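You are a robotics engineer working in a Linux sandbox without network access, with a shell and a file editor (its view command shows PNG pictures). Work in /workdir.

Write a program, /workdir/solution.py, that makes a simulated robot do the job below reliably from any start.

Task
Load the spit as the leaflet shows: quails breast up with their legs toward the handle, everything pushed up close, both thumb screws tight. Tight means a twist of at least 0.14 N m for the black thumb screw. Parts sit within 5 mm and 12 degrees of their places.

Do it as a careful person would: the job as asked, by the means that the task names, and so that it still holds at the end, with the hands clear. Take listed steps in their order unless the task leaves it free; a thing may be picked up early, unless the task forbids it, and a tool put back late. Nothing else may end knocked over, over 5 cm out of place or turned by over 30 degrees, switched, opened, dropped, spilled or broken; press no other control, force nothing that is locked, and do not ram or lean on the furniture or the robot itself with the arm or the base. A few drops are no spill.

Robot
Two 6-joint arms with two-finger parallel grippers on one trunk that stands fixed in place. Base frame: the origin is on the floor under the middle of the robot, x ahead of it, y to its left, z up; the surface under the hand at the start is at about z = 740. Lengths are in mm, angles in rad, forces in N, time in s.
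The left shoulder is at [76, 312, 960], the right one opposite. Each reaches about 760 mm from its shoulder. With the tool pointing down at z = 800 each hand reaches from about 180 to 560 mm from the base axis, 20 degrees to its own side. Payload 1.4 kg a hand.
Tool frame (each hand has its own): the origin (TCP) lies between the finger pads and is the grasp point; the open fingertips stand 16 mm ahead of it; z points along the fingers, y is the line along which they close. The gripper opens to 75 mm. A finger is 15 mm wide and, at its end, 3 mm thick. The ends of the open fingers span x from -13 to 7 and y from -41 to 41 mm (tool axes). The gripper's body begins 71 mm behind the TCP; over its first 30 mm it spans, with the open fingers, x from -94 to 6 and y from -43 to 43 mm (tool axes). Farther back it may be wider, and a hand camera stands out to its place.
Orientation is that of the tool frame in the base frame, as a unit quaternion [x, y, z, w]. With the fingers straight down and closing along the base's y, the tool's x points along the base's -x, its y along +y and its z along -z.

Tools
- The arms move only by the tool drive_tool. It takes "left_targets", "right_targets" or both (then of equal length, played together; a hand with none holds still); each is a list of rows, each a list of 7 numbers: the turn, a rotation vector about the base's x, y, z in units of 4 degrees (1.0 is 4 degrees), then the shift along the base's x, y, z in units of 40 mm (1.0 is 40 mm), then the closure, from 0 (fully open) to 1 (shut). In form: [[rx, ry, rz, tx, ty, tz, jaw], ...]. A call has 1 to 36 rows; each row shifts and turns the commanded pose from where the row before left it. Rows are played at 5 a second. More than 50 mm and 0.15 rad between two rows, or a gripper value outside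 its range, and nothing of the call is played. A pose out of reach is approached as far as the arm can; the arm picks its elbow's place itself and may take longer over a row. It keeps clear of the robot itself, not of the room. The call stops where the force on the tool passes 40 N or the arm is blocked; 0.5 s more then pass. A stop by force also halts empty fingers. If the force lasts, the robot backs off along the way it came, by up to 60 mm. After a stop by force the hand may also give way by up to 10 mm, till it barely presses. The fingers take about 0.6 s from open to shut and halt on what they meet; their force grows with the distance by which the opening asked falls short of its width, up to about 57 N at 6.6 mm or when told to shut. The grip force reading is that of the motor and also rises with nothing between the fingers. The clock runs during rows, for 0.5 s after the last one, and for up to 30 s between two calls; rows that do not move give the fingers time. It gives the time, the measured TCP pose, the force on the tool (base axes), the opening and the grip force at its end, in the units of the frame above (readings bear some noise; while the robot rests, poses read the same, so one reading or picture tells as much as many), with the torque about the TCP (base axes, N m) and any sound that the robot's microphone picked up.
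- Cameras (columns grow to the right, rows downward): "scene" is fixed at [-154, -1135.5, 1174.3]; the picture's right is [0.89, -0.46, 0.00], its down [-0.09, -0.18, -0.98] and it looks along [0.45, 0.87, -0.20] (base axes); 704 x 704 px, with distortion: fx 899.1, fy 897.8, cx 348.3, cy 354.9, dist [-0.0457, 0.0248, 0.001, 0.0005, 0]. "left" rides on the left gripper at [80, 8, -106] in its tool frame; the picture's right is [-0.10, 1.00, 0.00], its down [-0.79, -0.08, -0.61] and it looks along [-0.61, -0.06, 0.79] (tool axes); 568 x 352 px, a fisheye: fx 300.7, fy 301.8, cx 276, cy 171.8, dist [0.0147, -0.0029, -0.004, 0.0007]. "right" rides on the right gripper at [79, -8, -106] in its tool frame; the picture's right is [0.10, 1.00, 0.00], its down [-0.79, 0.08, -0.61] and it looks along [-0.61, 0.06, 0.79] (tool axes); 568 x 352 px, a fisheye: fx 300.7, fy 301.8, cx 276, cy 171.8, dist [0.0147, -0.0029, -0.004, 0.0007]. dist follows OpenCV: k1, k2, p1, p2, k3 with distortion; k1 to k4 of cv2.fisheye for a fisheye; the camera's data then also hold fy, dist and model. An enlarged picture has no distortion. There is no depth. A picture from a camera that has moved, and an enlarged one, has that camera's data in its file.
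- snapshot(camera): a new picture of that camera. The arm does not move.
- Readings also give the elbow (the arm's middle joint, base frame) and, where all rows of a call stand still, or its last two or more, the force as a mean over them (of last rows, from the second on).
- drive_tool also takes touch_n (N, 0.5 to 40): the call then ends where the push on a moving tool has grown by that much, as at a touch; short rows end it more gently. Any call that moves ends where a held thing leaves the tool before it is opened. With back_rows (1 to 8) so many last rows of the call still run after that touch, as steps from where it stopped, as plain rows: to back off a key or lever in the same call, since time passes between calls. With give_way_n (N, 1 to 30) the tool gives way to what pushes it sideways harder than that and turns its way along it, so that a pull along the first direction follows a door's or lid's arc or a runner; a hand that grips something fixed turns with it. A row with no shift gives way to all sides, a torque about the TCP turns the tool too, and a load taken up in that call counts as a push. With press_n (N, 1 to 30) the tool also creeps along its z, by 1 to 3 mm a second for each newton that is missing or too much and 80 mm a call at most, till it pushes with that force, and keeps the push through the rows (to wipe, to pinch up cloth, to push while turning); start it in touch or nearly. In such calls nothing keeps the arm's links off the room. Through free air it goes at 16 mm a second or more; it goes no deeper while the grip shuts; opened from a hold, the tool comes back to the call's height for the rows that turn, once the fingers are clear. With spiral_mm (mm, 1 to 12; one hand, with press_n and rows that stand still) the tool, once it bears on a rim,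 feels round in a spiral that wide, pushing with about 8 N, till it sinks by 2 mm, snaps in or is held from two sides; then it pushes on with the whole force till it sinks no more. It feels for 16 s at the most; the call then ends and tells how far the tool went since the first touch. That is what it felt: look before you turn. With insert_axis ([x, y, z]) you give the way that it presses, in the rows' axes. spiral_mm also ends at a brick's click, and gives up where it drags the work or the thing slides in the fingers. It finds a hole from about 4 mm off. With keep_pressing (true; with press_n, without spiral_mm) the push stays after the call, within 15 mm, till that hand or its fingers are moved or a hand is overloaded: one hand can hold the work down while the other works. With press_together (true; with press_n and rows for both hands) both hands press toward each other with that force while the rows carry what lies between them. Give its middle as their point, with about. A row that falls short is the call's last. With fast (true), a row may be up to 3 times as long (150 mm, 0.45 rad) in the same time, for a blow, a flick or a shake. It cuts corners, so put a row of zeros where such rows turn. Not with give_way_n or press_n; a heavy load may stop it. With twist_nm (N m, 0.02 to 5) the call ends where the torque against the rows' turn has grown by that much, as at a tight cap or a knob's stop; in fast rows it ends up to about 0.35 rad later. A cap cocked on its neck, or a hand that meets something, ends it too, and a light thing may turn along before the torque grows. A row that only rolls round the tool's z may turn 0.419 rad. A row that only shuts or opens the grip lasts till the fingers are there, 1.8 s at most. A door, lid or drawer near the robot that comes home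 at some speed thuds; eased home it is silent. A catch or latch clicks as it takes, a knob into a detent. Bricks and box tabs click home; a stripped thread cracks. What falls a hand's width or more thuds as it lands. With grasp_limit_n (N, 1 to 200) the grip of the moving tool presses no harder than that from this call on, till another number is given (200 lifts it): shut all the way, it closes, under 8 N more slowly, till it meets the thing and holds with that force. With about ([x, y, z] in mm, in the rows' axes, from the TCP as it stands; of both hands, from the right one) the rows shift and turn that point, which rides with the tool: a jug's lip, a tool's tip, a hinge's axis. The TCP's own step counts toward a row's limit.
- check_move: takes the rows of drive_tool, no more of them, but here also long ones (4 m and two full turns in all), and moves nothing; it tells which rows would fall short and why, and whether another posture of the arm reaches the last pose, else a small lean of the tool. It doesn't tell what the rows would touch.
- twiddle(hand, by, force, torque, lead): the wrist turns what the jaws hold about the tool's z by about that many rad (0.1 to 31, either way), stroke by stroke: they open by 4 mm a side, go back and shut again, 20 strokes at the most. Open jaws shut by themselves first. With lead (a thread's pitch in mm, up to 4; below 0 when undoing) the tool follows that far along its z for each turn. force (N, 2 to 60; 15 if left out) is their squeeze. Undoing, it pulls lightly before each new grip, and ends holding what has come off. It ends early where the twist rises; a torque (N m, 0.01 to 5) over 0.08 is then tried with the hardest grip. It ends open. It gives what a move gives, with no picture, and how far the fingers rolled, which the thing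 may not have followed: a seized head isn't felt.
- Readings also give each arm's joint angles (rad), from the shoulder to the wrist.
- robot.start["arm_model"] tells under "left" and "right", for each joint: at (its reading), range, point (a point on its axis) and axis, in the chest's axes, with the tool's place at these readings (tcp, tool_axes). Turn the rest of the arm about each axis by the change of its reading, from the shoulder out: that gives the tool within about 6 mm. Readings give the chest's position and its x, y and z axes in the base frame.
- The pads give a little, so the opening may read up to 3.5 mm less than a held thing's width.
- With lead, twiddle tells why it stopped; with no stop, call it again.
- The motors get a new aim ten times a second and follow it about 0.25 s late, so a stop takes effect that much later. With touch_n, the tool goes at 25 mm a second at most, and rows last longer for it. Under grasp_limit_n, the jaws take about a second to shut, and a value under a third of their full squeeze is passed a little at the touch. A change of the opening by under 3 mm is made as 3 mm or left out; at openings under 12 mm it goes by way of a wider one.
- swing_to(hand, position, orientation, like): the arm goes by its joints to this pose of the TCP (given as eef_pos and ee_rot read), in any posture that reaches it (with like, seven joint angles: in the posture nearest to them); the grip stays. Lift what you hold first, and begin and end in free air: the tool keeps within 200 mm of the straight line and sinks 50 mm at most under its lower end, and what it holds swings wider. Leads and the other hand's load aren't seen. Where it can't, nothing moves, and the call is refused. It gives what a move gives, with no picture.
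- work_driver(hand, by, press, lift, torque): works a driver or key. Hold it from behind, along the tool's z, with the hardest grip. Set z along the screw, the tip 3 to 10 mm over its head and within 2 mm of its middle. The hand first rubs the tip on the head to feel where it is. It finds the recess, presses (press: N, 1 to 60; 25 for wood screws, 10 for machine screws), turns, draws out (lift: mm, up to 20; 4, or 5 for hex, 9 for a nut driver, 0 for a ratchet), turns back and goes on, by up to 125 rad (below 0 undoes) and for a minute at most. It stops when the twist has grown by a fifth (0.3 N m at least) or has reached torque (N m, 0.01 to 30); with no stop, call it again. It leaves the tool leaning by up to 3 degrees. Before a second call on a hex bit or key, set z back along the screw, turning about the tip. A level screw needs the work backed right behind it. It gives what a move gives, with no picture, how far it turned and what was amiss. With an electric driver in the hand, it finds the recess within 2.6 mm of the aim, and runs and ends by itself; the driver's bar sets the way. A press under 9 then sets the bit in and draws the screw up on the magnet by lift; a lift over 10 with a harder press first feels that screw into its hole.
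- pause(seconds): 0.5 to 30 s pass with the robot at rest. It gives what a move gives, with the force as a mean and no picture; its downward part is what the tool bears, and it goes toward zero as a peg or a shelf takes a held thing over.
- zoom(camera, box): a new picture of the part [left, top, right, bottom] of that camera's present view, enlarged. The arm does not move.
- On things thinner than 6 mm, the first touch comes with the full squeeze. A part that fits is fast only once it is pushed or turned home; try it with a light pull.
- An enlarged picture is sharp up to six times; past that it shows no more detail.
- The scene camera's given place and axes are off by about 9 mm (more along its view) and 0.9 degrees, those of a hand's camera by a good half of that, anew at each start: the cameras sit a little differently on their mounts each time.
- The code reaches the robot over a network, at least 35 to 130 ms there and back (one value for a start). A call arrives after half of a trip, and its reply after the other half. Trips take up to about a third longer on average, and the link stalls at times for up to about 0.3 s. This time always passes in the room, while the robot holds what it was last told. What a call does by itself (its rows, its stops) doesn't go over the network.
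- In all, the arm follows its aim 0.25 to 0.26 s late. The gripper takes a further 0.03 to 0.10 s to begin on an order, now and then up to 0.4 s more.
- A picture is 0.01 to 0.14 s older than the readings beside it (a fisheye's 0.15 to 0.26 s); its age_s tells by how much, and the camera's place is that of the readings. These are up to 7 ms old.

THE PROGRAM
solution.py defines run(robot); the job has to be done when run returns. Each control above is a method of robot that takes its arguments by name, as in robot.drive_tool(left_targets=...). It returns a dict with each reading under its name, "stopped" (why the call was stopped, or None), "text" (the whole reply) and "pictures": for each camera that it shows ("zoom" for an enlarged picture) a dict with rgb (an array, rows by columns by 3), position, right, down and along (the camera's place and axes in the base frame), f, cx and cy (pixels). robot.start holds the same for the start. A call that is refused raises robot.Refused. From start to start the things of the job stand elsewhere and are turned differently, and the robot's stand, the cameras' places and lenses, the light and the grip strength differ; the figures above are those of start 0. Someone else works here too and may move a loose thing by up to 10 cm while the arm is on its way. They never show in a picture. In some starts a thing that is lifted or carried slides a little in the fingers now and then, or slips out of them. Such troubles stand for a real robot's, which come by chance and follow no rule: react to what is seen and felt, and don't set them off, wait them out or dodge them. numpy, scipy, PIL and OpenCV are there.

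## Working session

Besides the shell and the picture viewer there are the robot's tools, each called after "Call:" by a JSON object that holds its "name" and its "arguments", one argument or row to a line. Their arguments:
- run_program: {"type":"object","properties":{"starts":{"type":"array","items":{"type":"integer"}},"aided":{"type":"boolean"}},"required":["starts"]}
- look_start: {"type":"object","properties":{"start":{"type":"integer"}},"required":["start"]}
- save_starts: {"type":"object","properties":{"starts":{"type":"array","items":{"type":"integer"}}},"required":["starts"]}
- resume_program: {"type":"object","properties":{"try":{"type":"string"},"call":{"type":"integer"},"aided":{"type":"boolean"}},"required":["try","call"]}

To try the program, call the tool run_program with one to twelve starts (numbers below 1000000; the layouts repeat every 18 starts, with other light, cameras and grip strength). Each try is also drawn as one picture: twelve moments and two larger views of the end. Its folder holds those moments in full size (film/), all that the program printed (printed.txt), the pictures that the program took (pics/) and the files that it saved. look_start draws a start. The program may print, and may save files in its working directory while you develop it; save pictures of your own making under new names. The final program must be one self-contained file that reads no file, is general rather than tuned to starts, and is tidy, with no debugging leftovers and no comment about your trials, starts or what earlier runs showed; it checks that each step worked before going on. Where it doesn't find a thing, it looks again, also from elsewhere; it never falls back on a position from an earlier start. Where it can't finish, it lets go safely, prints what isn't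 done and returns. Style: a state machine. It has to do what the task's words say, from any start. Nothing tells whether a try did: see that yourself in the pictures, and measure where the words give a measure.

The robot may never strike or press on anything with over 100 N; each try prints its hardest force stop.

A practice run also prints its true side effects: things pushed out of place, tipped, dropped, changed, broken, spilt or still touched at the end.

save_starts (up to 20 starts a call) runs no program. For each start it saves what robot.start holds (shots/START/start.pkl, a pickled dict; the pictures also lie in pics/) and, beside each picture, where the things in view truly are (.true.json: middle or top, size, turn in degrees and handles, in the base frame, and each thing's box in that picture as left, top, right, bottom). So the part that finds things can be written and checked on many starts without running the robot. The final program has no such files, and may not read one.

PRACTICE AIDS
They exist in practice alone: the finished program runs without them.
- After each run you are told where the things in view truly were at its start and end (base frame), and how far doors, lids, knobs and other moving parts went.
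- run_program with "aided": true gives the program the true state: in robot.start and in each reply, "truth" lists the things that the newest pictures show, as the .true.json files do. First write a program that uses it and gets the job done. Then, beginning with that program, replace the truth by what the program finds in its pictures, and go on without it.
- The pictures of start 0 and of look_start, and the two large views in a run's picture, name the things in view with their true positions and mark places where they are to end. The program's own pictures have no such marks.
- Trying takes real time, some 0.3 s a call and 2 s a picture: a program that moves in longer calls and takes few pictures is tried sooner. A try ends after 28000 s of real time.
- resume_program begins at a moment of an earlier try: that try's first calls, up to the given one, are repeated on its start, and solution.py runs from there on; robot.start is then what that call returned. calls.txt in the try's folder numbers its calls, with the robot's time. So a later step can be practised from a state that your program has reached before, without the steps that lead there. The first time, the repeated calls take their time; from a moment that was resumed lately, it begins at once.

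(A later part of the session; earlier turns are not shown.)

```bash
cd /workdir && cat exp9.py exp_common.py mock.py; cat t49.py t47.py | head -120
```

```text
STOP_AT=None; MAX_TROUBLES=12; SHORT=[]; LIMIT=7000
def shorten():
    global LEAFLET_STEPS
    log('SHORT'); del LEAFLET_STEPS[2:7]
    LEAFLET_STEPS[2]=LEAFLET_STEPS[2]._replace(entry=0)
    def push(self):
        if len(self.loaded)==2: return 'inspect'
        self.push_home(self.part,self.step,self.flip,min(5*self.count("push the part home",6),25)); return 'inspect'
    def inspect(self,old=Job.inspect):
        if len(self.loaded)<2: return old(self)
        self.measure_on_rod(self.loaded[2:]+[self.part]); self.loaded.append(self.part); return 'fetch'
    Job.push,Job.inspect=push,inspect
def run(robot):
    spy(); robot,saved=restore(robot)
    job,state=saved or (Job(robot),'survey')
    if not saved: job.short=any(norm(np.subtract(robot.start['left_eef_pos'],p))<.3 for p in SHORT)
    if job.short: shorten()
    troubles=0; T0=time.time()
    try:
      while state and state!=STOP_AT:
        t0=time.time(); log('STATE',state,job.step.name if job.step else 'screw')
        state=job.enter(state); troubles+=state=='recover'
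        if state not in('find_parts','finish',None): checkpoint(robot,'%s (%.0fs)'%(state,time.time()-t0),(job,state))
        if troubles>MAX_TROUBLES or time.time()-T0>LIMIT: print('cut off'); break
    except Exception: print(traceback.format_exc()[-500:]); log(traceback.format_exc())
    finally: log('SPENT %.0f'%(time.time()-T0),time.process_time(),dict(SPENT)); print('loaded',len(job.loaded),'screws',len(job.screws))

import pickle,time,os,sys,glob,traceback
np.set_printoptions(precision=1,suppress=True,linewidth=220,formatter={'float_kind':lambda x:'%.1f'%x})
def flat(p,yaw): return pose(turn([0,0,yaw]),p)
def show(T): return '%s x%s z%s'%(T[:3,3],np.round(T[:3,0]*57.3,1),np.round(T[:3,2]*57.3,1))
def dif(A,B):
    d=difference(A,B); return 'r%s d%s'%(d[:3]*57.3,d[3:])
def overlay(v,items=()):
    im=v.rgb[...,::-1].copy()
    for shape,T in items:
        for a in edges_in_view(shape,T,v)[1]: cv2.circle(im,tuple(int(x) for x in a*8),8,(0,0,255),-1,cv2.LINE_AA,3)
    return im
def pic(name,v,items=()): cv2.imwrite(name+'.png',overlay(v,items))
def montage(ims,n=3,size=400,name='m.png'):
    m=[cv2.resize(cv2.imread(i) if isinstance(i,str) else i if isinstance(i,np.ndarray) else i.rgb[...,::-1],(size,size)) for i in ims]; m+=[m[0]*0]*(-len(m)%n)
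    cv2.imwrite(name,np.vstack([np.hstack(m[i:i+n]) for i in range(0,len(m),n)]))
SPENT=collections.defaultdict(lambda:np.zeros(3)); LOG=[]; ROBOT=[None]
def log(*a):
    r=ROBOT[0]
    with open('log.txt','a') as f: print('%4d'%(r.calls if r else 0),*a,file=f)
class Proxy:
    def __init__(s,r,calls=0): s.r=r; s.calls=calls; s.start=r.start; s.Refused=r.Refused; s.last=s.read=r.start; s.truth=r.start.get('truth',[]); ROBOT[0]=s
    def __getattr__(s,n):
        f=getattr(s.r,n)
        def g(**k):
            s.calls+=1; t0=time.time(); before=s.last.get('time',0); s.last=f(**k); SPENT[n]+=np.array([1,time.time()-t0,s.last.get('time',before)-before])
            if 'left_width' in s.last: s.read=s.last
            if s.last.get('truth'): s.truth=s.last['truth']
            odd={a:b for a,b in s.last.items() if (a=='stopped' and b) or 'reach' in a or 'sound' in a or 'hear' in a}
            if odd: log('!!',n,str(odd)[:250])
            return s.last
        return g
def save(path,obj):
    class P(pickle.Pickler):
        def persistent_id(s,o):
            if isinstance(o,Proxy): return 'robot'
            if isinstance(o,type) and globals().get(o.__name__) is o: return o.__name__
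            if isinstance(o,Shape):
                for k,v in globals().items():
                    if v is o: return k
    with open(path,'wb') as f: P(f,2).dump(obj)
def load_state(path,robot=None):
    class U(pickle.Unpickler):
        def persistent_load(s,p): return robot if p=='robot' else globals()[p]
    return U(open(path,'rb')).load()
def key_of(r): return '%.1f_%d'%(r['time'],round(sum(r['left_joint angles'])*1e3+sum(r['right_joint angles'])*1e3))
def checkpoint(robot,name,state):
    r=robot.last if 'left_joint angles' in robot.last else robot.pause(seconds=.5)
    save('/workdir/state/%s.pkl'%key_of(r),(robot.calls,state)); log('CHECK',name,'call',robot.calls,'t',r['time'])
def restore(robot):
    p=Proxy(robot)
    if robot.start['time']<1: return p,None
    path='/workdir/state/%s.pkl'%key_of(robot.start)
    if not os.path.exists(path):
        path=min(glob.glob('/workdir/state/*.pkl'),key=lambda f:abs(float(os.path.basename(f).split('_')[0])-robot.start['time'])+.1*abs(int(f[:-4].split('_')[1])-int(key_of(robot.start).split('_')[1]))); print('nearest',path,key_of(robot.start))
    p.calls,state=load_state(path,p); return p,state
TRUE_NAME={'bearing':'bearing','end fork':'end fork','double fork':'double','quail':'raw quail','handle':'handle','screw':'black'}
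EEF={0:(248.3,483.6),1:(290.1,418.7),2:(265.7,457.6),3:(290.6,410.6),4:(247.5,479.0),5:(289.2,425.9),6:(303.5,134.8),7:(273.7,456.1),8:(298.5,155.8),9:(308.0,303.0),10:(272.8,440.9),11:(282.5,424.5),12:(270.3,446.4),13:(259.7,461.7),14:(293.0,410.8),15:(295.4,159.8),16:(275.2,447.1),17:(279.7,427.4)}
def which_start(robot): return next((k for k,p in EEF.items() if norm(np.subtract(robot.start['left_eef_pos'][:2],p))<.3),-1)
def true_of(name,P):
    c=[t for t in ROBOT[0].truth if TRUE_NAME.get(name,name) in t['name']]
    return min(c,key=lambda t:norm(np.array(t['centre'])-P)) if c else None
def true_near(name,P):
    c=[t for t in ROBOT[0].truth if TRUE_NAME.get(name,name) in t['name']] if ROBOT[0] else []
    if not c: return ''
    t=min(c,key=lambda t:norm(np.array(t['centre'])-P)); return 'TRUE %s y%d t%d'%([int(x) for x in t['centre']],t['yaw'],t['tilt'])
def spy():
    G=globals()
    def wrap(owner,name,after):
        f=owner[name] if isinstance(owner,dict) else getattr(owner,name)
        def g(*a,**k):
            t0=time.time(); r=f(*a,**k); after(r,time.time()-t0,*a,**k); return r
        owner.__setitem__(name,g) if isinstance(owner,dict) else setattr(owner,name,g)
    def located(r,dt,name,guesses,shifts,views,spread):
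        T,f=r; who=sys._getframe(2).f_code.co_name
        if who not in('fit_at_spot','take_stock') or (len(guesses)<9 and f>.35 and len(views)<4): log(' ',who,name,'%.2f'%f,T[:3,3],'y%.1f'%np.degrees(np.arctan2(T[1,0],T[0,0])),dif(inverse(guesses[len(guesses)//2*(who=='fit_at_spot')])@T,np.eye(4)),true_near(name,T[:3,3]))
        if len(views)>3: return
        thin=[copy.copy(v) for v in views]
        for v in thin: v.rgb=None; v.blind=np.packbits(v.blind)
        if hasattr(views[0],'call') and (who!='fit_at_spot' or len(guesses)<9): save('f%04d_%s_%s.pkl'%(ROBOT[0].calls,who,name[:2]),dict(name=name,guesses=guesses,shifts=shifts.astype(np.float32),views=thin,spread=spread,T=T,f=f,truth=true_near(name,T[:3,3])))
        if who=='fit_at_spot' and (len(guesses)>9 or f<.4): return
        cv2.imwrite('f%04d_%s.jpg'%(ROBOT[0].calls,who),np.hstack([cv2.resize(overlay(v,[(kind_of(name).shape,T)]),(400,400)) for v in views[:3]]))
    wrap(G,'locate',located)
    def searched(r,dt,shape,guesses,shifts,views,*a,**k):
        if shape in(COLLAR,ROD_END):
            log('  gauge fit %.2f'%r[1]); cv2.imwrite('f%04d_gauge.jpg'%ROBOT[0].calls,np.hstack([cv2.resize(overlay(v,[(shape,r[0])]),(400,400)) for v in views[:3]]))
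    wrap(G,'search',searched)
    wrap(G,'wrong_way_round',lambda r,dt,*a:log('  wrong way',r))
    wrap(Arm,'_view',lambda v,dt,*a:setattr(v,'call',ROBOT[0].calls))
    wrap(Arm,'slide',lambda r,dt,arm,start,d,dist,limit,*a,**k:log('  slide',arm.name,'%.1f/%.1f'%(r,dist),dif(arm.tool,shifted(start,r*d)),arm.width))
    wrap(Arm,'settle',lambda r,dt,arm,goal,tol=1,*a,**k:log('  settle miss %.1f'%r,dif(arm.tool,goal),sys._getframe(2).f_code.co_name) if r>1.5*tol else 0)
    wrap(Loader,'rod_error',lambda r,dt,*a:log('  rod_error',r))
    wrap(Loader,'sight',lambda r,dt,j,arm:log('  sight',show(j.on_rod(arm.held_pose)),'roll %.0f'%(57.3*j.roll(arm.held_pose))))
    wrap(Loader,'best_reach',lambda r,dt,j,thing,o,s,goal,*a:log('  best_reach',r[0].name,show(r[1].T),'from %.0f to %.0f goal %.0f'%(s,r[2],goal),'%.1fs'%dt))
    wrap(G,'plan_transfer',lambda r,dt,*a:log('  transfer',r[0].arm.name,'c%.1f'%r[0].cost,show(r[0].grip.T),'to',show(r[1]),'%.1fs'%dt))
    wrap(Hands,'take',lambda r,dt,j,arm,thing,o,**k:log('  took',arm.name,thing.name,arm.width,show(o.T)))
    wrap(G,'best_mount',lambda r,dt,*a:log('  best_mount %.1f'%r[0],a[1].name,a[1].place) if sys._getframe(2).f_code.co_name in('fetch','clear') else 0)
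    wrap(Finder,'identify',lambda r,dt,j,spot,names,vs:log('  identify',len(vs),spot[:2],len(names),'%.2f'%r[0],r[1].name,show(r[1].T),true_near(r[1].name,r[1].place)) if r[0]>.4 or len(vs)==3 else 0)
    wrap(Finder,'measure_rod',lambda r,dt,j:log('  rod',show(j.rod.T),j.length))
    wrap(Loader,'measure_on_rod',lambda r,dt,j,ts,*a:[log('  on rod',t.name,show(j.on_rod(t.T)),'roll %.0f'%(57.3*j.roll(t.T)),true_near(t.name,t.place)) for t in ts])
    wrap(Screwer,'measure_screw',lambda r,dt,j,t,f:log('  sunk %.1f'%r,show(t.T),show(f.T),true_near('screw',t.place)))
    wrap(Screwer,'best_swing',lambda r,dt,*a:log('  swing',r[0].name,show(r[1].T),r[2:],'%.1fs'%dt))
    wrap(Screwer,'best_azimuth',lambda r,dt,*a:log('  azimuth',r) if sys._getframe(2).f_code.co_name=='hover' else 0)
    wrap(Screwer,'find_boss',lambda r,dt,j,f,arm,vs,*a:log('  boss',r,'tip',apply(arm.held_pose,SCREW_REACH*EX),'tool',arm.tool[:3,3]))
    wrap(Hands,'drag',lambda r,dt,j,arm,t,tool,sh:log('  dragged',t.name,arm.name,show(tool),sh,t.place))
    follow=Arm.follow
    def followed(arm,path,*a,**k):
        b=arm.tool; before=arm.motors; follow(arm,path,*a,**k)
        with open('lag.txt','a') as f: print(ROBOT[0].calls,arm.side,int(k.get('load') is not None or bool(a) or bool(arm.stopped)),int(arm.held is not None),len(path),*('%.4f'%x for x in np.r_[before,arm.motors,arm.aim,arm.way,path[-1],arm.q,arm.strain]),sys._getframe(1).f_code.co_name,sys._getframe(2).f_code.co_name,file=f)
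        if 'twist_nm' in k: log('  stroke',dif(arm.tool,b),np.array(ROBOT[0].read[arm.name+'_torque'])*100,arm.width,arm.stopped)
    Arm.follow=followed
    let_go=Hands.let_go
    def letting(j,arm,spare):
        t=arm.held; up=t.name=='quail' and j.rod and j.on_spit(arm.held_pose)
        log('  let_go',t.name,show(j.on_rod(arm.held_pose)))
        if up and ROBOT[0].truth: ROBOT[0].snapshot(camera=arm.name); log('    before',true_near(t.name,arm.held_pose[:3,3]),'rod',j.rod.place,j.slot(j.station(arm.held_pose))[:3,3])
        let_go(j,arm,spare)
        if up and ROBOT[0].truth: ROBOT[0].snapshot(camera=arm.name); log('    after',true_near(t.name,t.place))
    Hands.let_go=letting
    trouble=Trouble.__init__
    def troubled(e,*a):
        trouble(e,*a); log('TROUBLE',type(e).__name__,*a,[f.name for f in traceback.extract_stack()[-9:-1] if f.name not in('g','enter','run')])
    Trouble.__init__=troubled
View.__setstate__=lambda s,d:s.__dict__.update({k:v for k,v in d.items() if k not in('_slopes','maps')})
from layouts import *
import lib,traceback
G=lib.__dict__
G['FRICTION']*=0; G['SAG']*=0; G['BACKLASH']*=0; G['GIVE']*=0
start=pickle.load(open('shots/0/start.pkl','rb'))
class R:
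    Refused=type('Refused',(Exception,),{})
    def __init__(s): s.start=start; s.calls=0; s.rows=0; s.pics=0
JOB=[None]; VERB=os.environ.get('V')
def out(*a):
    if VERB: print(*a,flush=True)
def callers(): return [f.name for f in traceback.extract_stack()]
def drive(rows_of,**o):
    for arm,rows in rows_of.items():
        arm.robot.calls+=(len(rows)+35)//36; arm.robot.rows+=len(rows)
        was=arm.motors; arm.motors=arm.aim-arm.strain; arm.stopped=None
        arm.width=max(arm.opening,arm.held.hw if arm.held else 0)
        if arm.opening==0 and not arm.held:
            f=sys._getframe()
            while f:
                if f.f_code.co_name in('take','turn_knob') and 'use' not in callers():
                    arm.width=f.f_locals['option'].width-1
                    if 'thing' in f.f_locals: f.f_locals['thing'].hw=arm.width
                f=f.f_back
        if 'twist_nm' in o:
            arm.turns=getattr(arm,'turns',0)+sum(abs(r[2]) for r in rows)*deg(4)
            if arm.turns>37: arm.stopped='torque grew'; arm.motors=was
G['drive']=drive
def aims(s,path,load=None): return list(path)
Arm.aims_along=aims; Arm.learn_lag=lambda s,b:0; Arm.rest=lambda s:0
def zoom(s,p=None,size=0):
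    s.robot.pics+=1; v=View(s.wide_picture,s.tool@s.mount); return v
Arm.zoom=Arm.snapshot=zoom
G['locate']=lambda name,guesses,*a:(guesses[0],.9)
Loader.rod_error=lambda *a:np.zeros(3)
slide=Arm.slide
def slide2(arm,start,d,dist,limit,*a,**k):
    who=sys._getframe(1); j=JOB[0]
    if who.f_code.co_name in('push_home','spike','carry','stab'):
        s=who.f_locals['s'] if who.f_code.co_name=='push_home' else j.station(start@inverse(arm.grasp)); dist=min(dist,s-j.step.seat)
    if who.f_code.co_name=='put_down': dist=7
    if who.f_code.co_name=='drag': dist=6
    if who.f_code.co_name=='insert': dist=3+LEAD_IN
    return slide(arm,start,d,dist,limit,*a,**k)
Arm.slide=slide2
fb=Screwer.find_boss
def fb2(j,fork,arm,views,screws,spread):
    return apply(fork.T,BOSS_TOP*EZ)
Screwer.find_boss=fb2
sp=Loader.spike
def sp2(j,arm,step,o):
    print('   spike',arm.name,'look %.2f'%-unit((arm.grasp@arm.mount)[:3,3])[0],'z',arm.grasp[:3,2]*57.3); return sp(j,arm,step,o)
Loader.spike=sp2
ms=Screwer.measure_screw
def ms2(j,s,f):
    r=ms(j,s,f)
    for a in j.arms: a.turns=0
    return r
Screwer.measure_screw=ms2
route=World.route; STAT=[]
def route2(w,arm,goal,*a):
    t0=time.time(); p=route(w,arm,goal,*a); dt=time.time()-t0
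    ends=min(w.arm_gap(arm,arm.q),w.arm_gap(arm,goal)); g=min(w.arm_gap(arm,q) for q in p[::2]+[goal]); STAT.append((dt,len(p)))
    if g<min(ends,6)-2.5 or dt>4 or len(p)>80: print('   route gap %.1f ends %.1f rows %d %.1fs'%(g,ends,len(p),dt),callers()[-6:-2])
    return p
World.route=route2
tr=Job.transfer
def tr2(j,t,m):
    a=t.place[:2].copy(); t0=time.time(); tr(j,t,m); print('   transfer',t.name,a,'->',t.place[:2],sys._getframe(1).f_code.co_name,'%.0fs'%(time.time()-t0),flush=True)
Job.transfer=tr2
dr=Hands.drag
def dr2(j,*a): print('   DRAG'); dr(j,*a)
Hands.drag=dr2
lf=Hands.lift
def lf2(j,arm,t,o):
    c=grip_cost(j.world,arm,t.T,o,(t,))
    if c>2.8: print('   lift cost %.1f'%c,t.name,arm.name,sys._getframe(1).f_code.co_name)
    lf(j,arm,t,o)
Hands.lift=lf2
bs=Screwer.best_swing
def bs2(j,*a):
    r=bs(j,*a); print('   swing',r[0].name,'tilt %.2f'%(2*r[1].cost),'%.2f'%(r[2]-r[3])); return r
Screwer.best_swing=bs2
def mock(s):
    j0=layout(s); rb=R(); job=JOB[0]=Job(rb); job.world,job.rod,job.length=j0.world,j0.rod,448.
    for a in job.arms: a.in_step=True; a.motors=a.aim=SURVEY_JOINTS[-1].copy(); a.command=forward(a.aim,a.side)
    state='clear'; T0=time.time(); seq=[]; STAT.clear()
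    print('== layout',s,job.rod.place,flush=True)
    while state and state not in('recover','give_up'):
        out(state,job.step.name if job.step else 'screw'); seq.append(state)
        try: state=job.enter(state)
        except Exception: traceback.print_exc(limit=-4); break
    print('   end',state,len(job.loaded),len(job.screws),'changes',seq.count('change_hands'),'calls',rb.calls,'rows',rb.rows,'pics',rb.pics,'cpu %.0f'%(time.time()-T0),'routes %d %.0fs'%(len(STAT),sum(x[0] for x in STAT)),flush=True)
    return job
if __name__=='__main__':
    for s in map(int,sys.argv[1:]): mock(s)
from dev import *
A=Shape([],[(square(-50,6.2,6.2),-EX)],spacing=.7)
B=Shape([],[(square(-50,6.2,6.2),-EX),(square(-46,4.4,4.4),-EX)],spacing=.7)
C=Shape([],[(square(-50,6.4,6.4),-EX),(square(-47,4.4,4.4),-EX)],spacing=.7)
n=0
for f in sorted(glob.glob('runs/048_*/f*_observe_ha.pkl')+glob.glob('runs/048_*/f*_take_ha.pkl')):
    D=fitcase(f); T=D['T']
    if D['f']<.4: continue
    for v in D['views']:
        m=apply(T,-50*EX); c=unit(m-v.eye)@T[:3,0]
        if c<.25 or not v.shows(v.project(m[None]))[0]: continue
        print(n,f[9:32],'c%.2f'%c,*['| %.2f %.2f'%tuple(search(S,[T@rolled(k*np.pi/4)],grid([0,2,2],.5)@T[:3,:3].T,[v],(.04,.01,.01,1,1,1),spans=(1.2,.8,.6),view_slack=.05)[1] for k in (0,1)) for S in (A,B,C)]); n+=1
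from dev import *
start=pickle.load(open('shots/0/start.pkl','rb'))
class R: pass
rb=R(); rb.start=start; arm=Arm(rb,'right',-1)
for f in sorted(glob.glob('runs/048_start%s/f*_check_hold_qu.pkl'%sys.argv[1])):
    D=fitcase(f); v=D['views'][0]; tool=v.T@inverse(arm.mount); tips=apply(tool,(0,0,8)); T0=D['guesses'][0]
    t0=time.time()
    def G(slides,pitches,yaws): return [shifted(b,s*tool[:3,2]) for s in slides for a in swung(T0,tool[:3,1],pitches,tips) for b in swung(a,tool[:3,2],yaws,tips)]
    T,fd=locate('quail',G((0,5),(0,),(0,-.1,.1,-.2,.2)),grid([5,6,0],1.)@tool[:3,:3].T,[v],D['spread'])
    print(f[9:22],'%.2f -> %.2f'%(D['f'],fd),dif(inverse(T0)@T,np.eye(4)),T[:3,3],D['truth'])
    if fd<.52:
        T,fd=locate('quail',G((2,10,18),(0,-.15,.15,-.3,.3),(0,-.15,.15)),grid([12,5,0],1.5)@tool[:3,:3].T,[v],D['spread'])
        print('                   => %.2f'%fd,dif(inverse(T0)@T,np.eye(4)),T[:3,3],'%.1fs'%(time.time()-t0))
```

```bash
cd /workdir && cat src/e_fit.py; sed -n '/def viewpoint/,/^    def [a-z_]*(self/p' src/f_world.py; cat t46.py t50.py dev.py
```

```text
# ---------------------------------------------------------------------------
# Fitting shapes to the edges in pictures
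# ---------------------------------------------------------------------------
def sample(image, pixels):
    flat = np.asarray(pixels, np.float32).reshape(-1, pixels.shape[-2], 2)
    return cv2.remap(image, flat, None, cv2.INTER_LINEAR, borderMode=cv2.BORDER_REPLICATE).reshape(
        pixels.shape[:-1] + image.shape[2:])


def edges_in_view(shape, T, view):
    """The visible edge points: places, pixels and the edges' normals in the picture."""
    points, tangents = shape.outline(apply(inverse(T), view.eye))
    points = apply(T, points)
    pixels = view.project(points)
    along = view.project(points + 0.5 * tangents @ T[:3, :3].T) - pixels
    keep = view.shows(pixels, 4) & (norm(along) > 0.12 * view.scale(T[:3, 3]))
    for thing in view.screens:
        keep[keep] = ~thing.hides(points[keep], view.eye)
    return points[keep], pixels[keep], unit(along[keep])[:, ::-1] * [1, -1]


def edge_offsets(view, pixels, normals, span):
    """For each pixel, how far along its normal the likeliest edge lies, and how clear that edge is."""
    blur = max(0.9, span / 7)
    steps = np.arange(-np.ceil(span / blur * 1.5), np.ceil(span / blur * 1.5) + 1) * blur / 1.5
    slopes = sample(view.slopes(blur), pixels[:, None] + steps[:, None] * normals[:, None]).reshape(
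        len(pixels), len(steps), 2, 3)
    across = norm(np.einsum("nskc,nk->nsc", slopes, normals))
    aslant = norm(np.einsum("nskc,nk->nsc", slopes, normals[:, ::-1] * [1, -1]))
    strength = np.maximum(across - 1.5 * aslant, 0)
    before, here, after = across[:, :-2], across[:, 1:-1], across[:, 2:]
    clear = (strength ** 2 / (strength ** 2 + FAINT_EDGE ** 2))[:, 1:-1] * ((here > before) & (here >= after))
    best = (clear * (strength[:, 1:-1] + 1e-6) ** 0.25 * np.exp(-(steps[1:-1] / span) ** 2 * 1.5)).argmax(1)
    before, here, after, clear = (a[np.arange(len(best)), best] for a in (before, here, after, clear))
    finer = np.clip((after - before) / np.maximum(4 * here - 2 * before - 2 * after, 1e-9), -0.5, 0.5)
    return steps[best + 1] + finer * blur / 1.5, clear


FAINT_EDGE = 0.012


def fit(shape, T, views, spread, spans=(3, 2.5, 1.8, 1.2, 0.8), view_slack=0.9):
    """Pose near T at which the shape's edges match the views, and the share of its edges that were found.

    spread is how far the pose may stray: turns about and shifts along the shape's axes."""
    first = T
    shifts = np.zeros((len(views), 2))
    found = 0.0
    for span in spans:
        size = 6 + shifts.size
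        weights = np.r_[np.asarray(spread, float) ** -2, np.full(shifts.size, view_slack ** -2)]
        matrix = np.diag(weights)
        slope = -weights * np.r_[difference(inverse(first) @ T, np.eye(4)), shifts.ravel()]
        lines = []
        for i, view in enumerate(views):
            points, pixels, normals = edges_in_view(shape, T, view)
            if len(points) < 8:
                continue
            scale = view.scale(T[:3, 3])
            offsets, clear = edge_offsets(view, pixels + shifts[i] * scale, normals, max(span * scale, 2.0))
            moved = np.stack([((view.project(points + axis) - pixels) * normals).sum(1) for axis in T[:3, :3].T], 1)
            rows = np.zeros((len(points), size))
            rows[:, :3], rows[:, 3:6] = np.cross(apply(inverse(T), points), moved) / scale, moved / scale
            rows[:, 6 + 2 * i:8 + 2 * i] = normals
            lines.append(np.c_[rows, offsets / scale, clear, np.full(len(points), max(0.35 * span, 0.8 / scale))])
        if not lines:
            return T, 0.0
        lines = np.concatenate(lines)
        rows, offsets, clear, noise = lines[:, :size], *lines[:, size:].T
        step = np.zeros(size)
        for _ in range(4):
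            agree = clear / (1 + ((offsets - rows @ step) / noise) ** 2) ** 2
            weighted = rows.T * agree / (3 * noise) ** 2
            step = np.linalg.solve(matrix + weighted @ rows, slope + weighted @ offsets)
        T = T @ pose(turn(step[:3]), step[3:6])
        shifts += step[6:].reshape(-1, 2)
        found = np.mean(clear * (np.abs(offsets - rows @ step) < 1.5 * noise))
    return T, found


@functools.lru_cache(maxsize=14)
def edge_maps(view, shrink):
    """For eight edge directions, how near each pixel of the shrunk picture is to such an edge, less the clutter."""
    blind = view.blind[::shrink, ::shrink]
    slopes = view.slopes(0.9 * shrink)[::shrink, ::shrink].reshape(*blind.shape, 2, 3)
    channel = (slopes ** 2).sum(2).argmax(2)
    slope = np.take_along_axis(slopes, channel[..., None, None], 3)[..., 0]
    strength, angle = cv2.cartToPolar(slope[..., 0], slope[..., 1])
    pixels = np.stack(np.meshgrid(*map(np.arange, blind.shape[::-1])), -1)
    way = np.dstack([np.cos(angle), np.sin(angle)])
    crest = (strength >= sample(strength, pixels + way)) & (strength >= sample(strength, pixels - way))
    faint = max(FAINT_EDGE * 1.3, 3.5 * float(np.median(strength)))
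    clear = (crest & ~blind) * strength ** 2 / (strength ** 2 + faint ** 2)
    maps = []
    for k in range(8):
        near = clear * cv2.pow(np.cos(angle - k * np.pi / 8), 14)
        near = cv2.GaussianBlur(cv2.dilate(near, np.ones((3, 3), np.uint8)), (0, 0), 0.8)
        maps.append(np.pad(100 * (near - 0.7 * cv2.blur(near, (31, 31))), 1).round().astype(np.int8))
    return np.array(maps)


def grid(reach, step=2.0):
    """Shifts that fill a box with the given half sizes."""
    axes = [np.arange(-(r // step), r // step + 1) * step for r in reach]
    return np.stack(np.meshgrid(*axes), -1).reshape(-1, 3)


def match(shape, T, shifts, views):
    """How well the shape's edges match the views at T, for each of the shifts."""
    total, weight = np.zeros(len(shifts)), 1e-9
    for view in views:
        _, pixels, normals = edges_in_view(shape, T, view)
        if len(pixels) < 8:
            continue
        every = len(pixels) // 90 + 1
        shrink = max(1, int(view.scale(T[:3, 3]) / 1.2))
        maps = edge_maps(view, shrink)
        moves = np.rint((view.project(T[:3, 3] + shifts) - view.project(T[:3, 3])) / shrink).clip(-999, 999).astype(int)
        _, first, back = np.unique(moves @ [1, 2048], return_index=True, return_inverse=True)
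        spots, moves = np.rint(pixels[::every] / shrink).astype(np.int32) + 1, moves[first].astype(np.int32)
        bins = np.rint(np.arctan2(normals[::every, 1], normals[::every, 0]) * 8 / np.pi).astype(int) % 8
        _, height, width = maps.shape
        rows = (spots[:, 1:] + moves[:, 1]).clip(0, height - 1) + (bins[:, None] * height).astype(np.int32)
        scores = maps.take(rows * width + (spots[:, :1] + moves[:, 0]).clip(0, width - 1))
        total += scores.sum(0, dtype=np.int32)[back] * (0.01 * len(pixels) / len(spots))
        weight += len(pixels)
    return total / weight


def search(shape, guesses, shifts, views, spread, best_of=3, **options):
    """The best fit among the guesses, each tried with all the shifts."""
    tried = []
    for T in guesses:
        scores = match(shape, T, shifts, views) - 0.001 * norm(shifts)
        tried.append((scores.max(), shifted(T, shifts[scores.argmax()])))
    tried.sort(key=lambda entry: -entry[0])
    return max((fit(shape, T, views, spread, **options) for _, T in tried[:best_of]), key=lambda result: result[1])
    def viewpoint(self, arm, point, target=(), unlike=(), distance=190.0, wish=None):
        """A posture in which the hand's camera sees a point: about along wish, or else not along the lines in unlike."""
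        options = []
        for roll, tilt, toward in itertools.product(np.arange(-2.4, 2.5, 0.4), (0.0, 0.3, 0.6, 0.9), np.arange(8) * np.pi / 4):
            R = turn(tilt * np.array([np.cos(toward), np.sin(toward), 0])) @ turn(roll * EZ) @ np.diag([-1.0, 1, -1])
            line = R @ arm.mount[:3, :3] @ unit([0, -0.27, 1])
            if wish is None:
                cost = 6 * max([line @ other - 0.7 for other in unlike] + [0]) + 4 * max(line[2] + 0.75, 0)
            else:
                cost = 3 * norm(line - wish)
            for far in (1.0, 1.35, 1.8) if cost < 2.5 and (tilt or not toward) else ():
                eye = point - line * distance * far
                q = arm.reach(pose(R, eye - R @ arm.mount[:3, 3]), 0.1)
                if q is not None:
                    options.append((cost + 0.25 * norm(q - arm.q) + 1.2 * far, q, eye))
        for _, q, eye in sorted(options, key=lambda option: option[0]):
            if self.arm_gap(arm, q, 20) >= 20 and not self.hidden(point, eye, target):
                return q
        raise Trouble("the %s hand finds no place to look from" % arm.name)
from dev import *
import re
rows=[]
for f in sorted(glob.glob('runs/048_*/f*_fit_at_spot_sc.pkl')+glob.glob('runs/048_*/f*_observe_sc.pkl')):
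    try: D=fitcase(f)
    except Exception as e: print(f,e); continue
    if D['f']<.38: continue
    T=D['T']; m=re.findall(r'-?\d+',D['truth']); d=norm(np.array(m[:3],float)-apply(T,13.5*EX)) if m else -1
    cs=[]
    for v in D['views']:
        px=v.project(apply(T,grid([4,6,6],2)))
        c=np.log(sample(v.rgb,px)+25.0); ref=np.log(np.percentile(v.rgb[::8,::8].reshape(-1,3),85,axis=0)+25)
        cs.append(np.r_[(np.median(c,0)-ref)@np.array([[1/3,1,0],[1/3,-1,1],[1/3,0,-1]]),np.median(c,0)@[1,-1,0],np.percentile(c.mean(1),80)-ref.mean()])
    print(f[9:34].ljust(26),'%.2f'%D['f'],'d%4.0f'%d,'low %.0f'%(apply(T,SCREW.corners)[:,2].min()-TABLE),np.median(cs,0)*100)
from layouts import *
step=LEAFLET_STEPS[-1]
for s in (0,1,2,3,4,6,9,11,12,13,14,15,17):
    j=layout(s); j.length=448; waiting,safe=j.stops(step); out=[]
    for roll in (0,45,90):
        for way in (1,-1):
            ok=[]
            for lean in (-.9,-.6,-.3,0,.3,.6,.9):
                r=deg(roll); o=grip(turn(r*EX)@EY*-way,turn(r*EX)@turn(lean*EY)@-EZ,7,27,0,(8,0,0))
                for arm in j.arms:
                    if all(j.can_pass(arm,j.slot(x)@o.T,o.width,step.name,.1) for x in np.linspace(waiting,safe-8,4)): ok.append('%s%.1f'%(arm.name[0],lean))
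            if ok: out.append('%d/%+d: %s'%(roll,way,' '.join(ok)))
    print(s,j.rod.place[:2],' | '.join(out))
import os; os.environ.setdefault('OMP_NUM_THREADS','1')
from lib import *
import pickle,mont,sys,time
np.set_printoptions(precision=1,suppress=True,linewidth=220)
def V(d):
    v=View.__new__(View); v.__dict__.update(d); v._slopes={}; v.maps={}; return v
def tri(eyes,rays):
    A=np.eye(3)-rays[:,:,None]*rays[:,None,:]
    p=np.linalg.solve(A.sum(0),(A@eyes[...,None]).sum(0))[:,0]
    return p,norm((A@(p-eyes)[...,None])[...,0])
def load(run): return pickle.load(open(f'/workdir/runs/{run}/out.pkl','rb'))
def ip(u): return tuple(int(round(x)) for x in u)
class Fake: pass
def arms_of(D):
    rb=Fake(); rb.start=D['start']; arms=[Arm(rb,'left',1),Arm(rb,'right',-1)]
    for a in arms: a.calibration=D['cal'][a.name]
    return arms
def draw(v,items,scale=1):
    im=cv2.resize(v.rgb[...,::-1],None,fx=scale,fy=scale,interpolation=cv2.INTER_CUBIC)
    for shape,T in items:
        p,u,n=edges_in_view(shape,T,v)
        for a in u: cv2.circle(im,ip((a+.5)*scale*8-4),8,(0,0,255),-1,cv2.LINE_AA,3)
    return im
def flat(p,yaw): return pose(turn([0,0,yaw]),p)
def yawof(T): return np.degrees(np.arctan2(T[1,0],T[0,0]))
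def fit_each(shape,T,vs,spread):
    """fit per view shifts by moving each camera sideways"""
    out=[]
    for v in vs:
        Ti,f=fit(shape,T,[v],[1e-3]*3+[6,6,6],spans=(6,6,4,2.5,1.5,1,.8),view_slack=.01)
        d=Ti[:3,3]-T[:3,3]; ray=unit(T[:3,3]-v.eye); out.append(((d-ray*(d@ray)),d@ray,f))
    return out
def edge_score(shape,T,vs):
    tot=0;n=0
    for v in vs:
        Ti,_=fit(shape,T,[v],[.01]*3+[2,2,2],spans=(1.5,.8,.6),view_slack=.01)
        p,u,nn=edges_in_view(shape,Ti,v); s=v.scale(T[:3,3]); o,c=edge_offsets(v,u,nn,1.0*s)
        tot+=(c*np.exp(-(o/s/.35)**2)).sum(); n+=len(o)
    return tot/n
def tune(make,p,sets,step=.5,rounds=2):
    p=dict(p); sc=lambda p:np.mean([edge_score(make(**p),T,vs) for T,vs in sets]); best=sc(p)
    for r in range(rounds):
        for k in p:
            for s in (step,-step):
                while True:
                    q=dict(p); q[k]+=s; v=sc(q)
                    if v<=best: break
                    p,best=q,v
        print(round(best,3),p,flush=True); step/=2
    return p

import glob
def fitcase(path):
    D=load_state(path); folder=os.path.dirname(path)
    pics=sorted(glob.glob(folder+'/pics/*.png'),key=lambda f:int(os.path.basename(f).split('_')[0])); pics=[f for f in pics if not os.path.basename(f).startswith('000')]
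    calls=[int(l.split()[0]) for l in open(folder+'/calls.txt') if 'zoom' in l or 'snapshot' in l]; m=dict(zip(calls[::-1],pics[::-1]))
    for v in D['views']:
        v.rgb=cv2.imread(m[v.call])[...,::-1].copy(); v.blind=np.unpackbits(v.blind)[:v.rgb.shape[0]*v.rgb.shape[1]].reshape(v.rgb.shape[:2])>0
    return D
def job_at(t):
    f=min(glob.glob('/workdir/state/*.pkl')+glob.glob('/workdir/old/state043/*.pkl'),key=lambda f:abs(float(os.path.basename(f).split('_')[0])-t)); return load_state(f)[1][0]
def jobs(run):
    out={}
    for l in open(f'/workdir/runs/{run}/log.txt'):
        if ' CHECK ' in l:
            w=l.split(); c=int(w[w.index('call')+1]); t=float(w[-1])
            for f in glob.glob('/workdir/state/%.1f_*.pkl'%t):
                k,(j,s)=load_state(f)
                if k==c: out[c]=(j,s)
    return out
```

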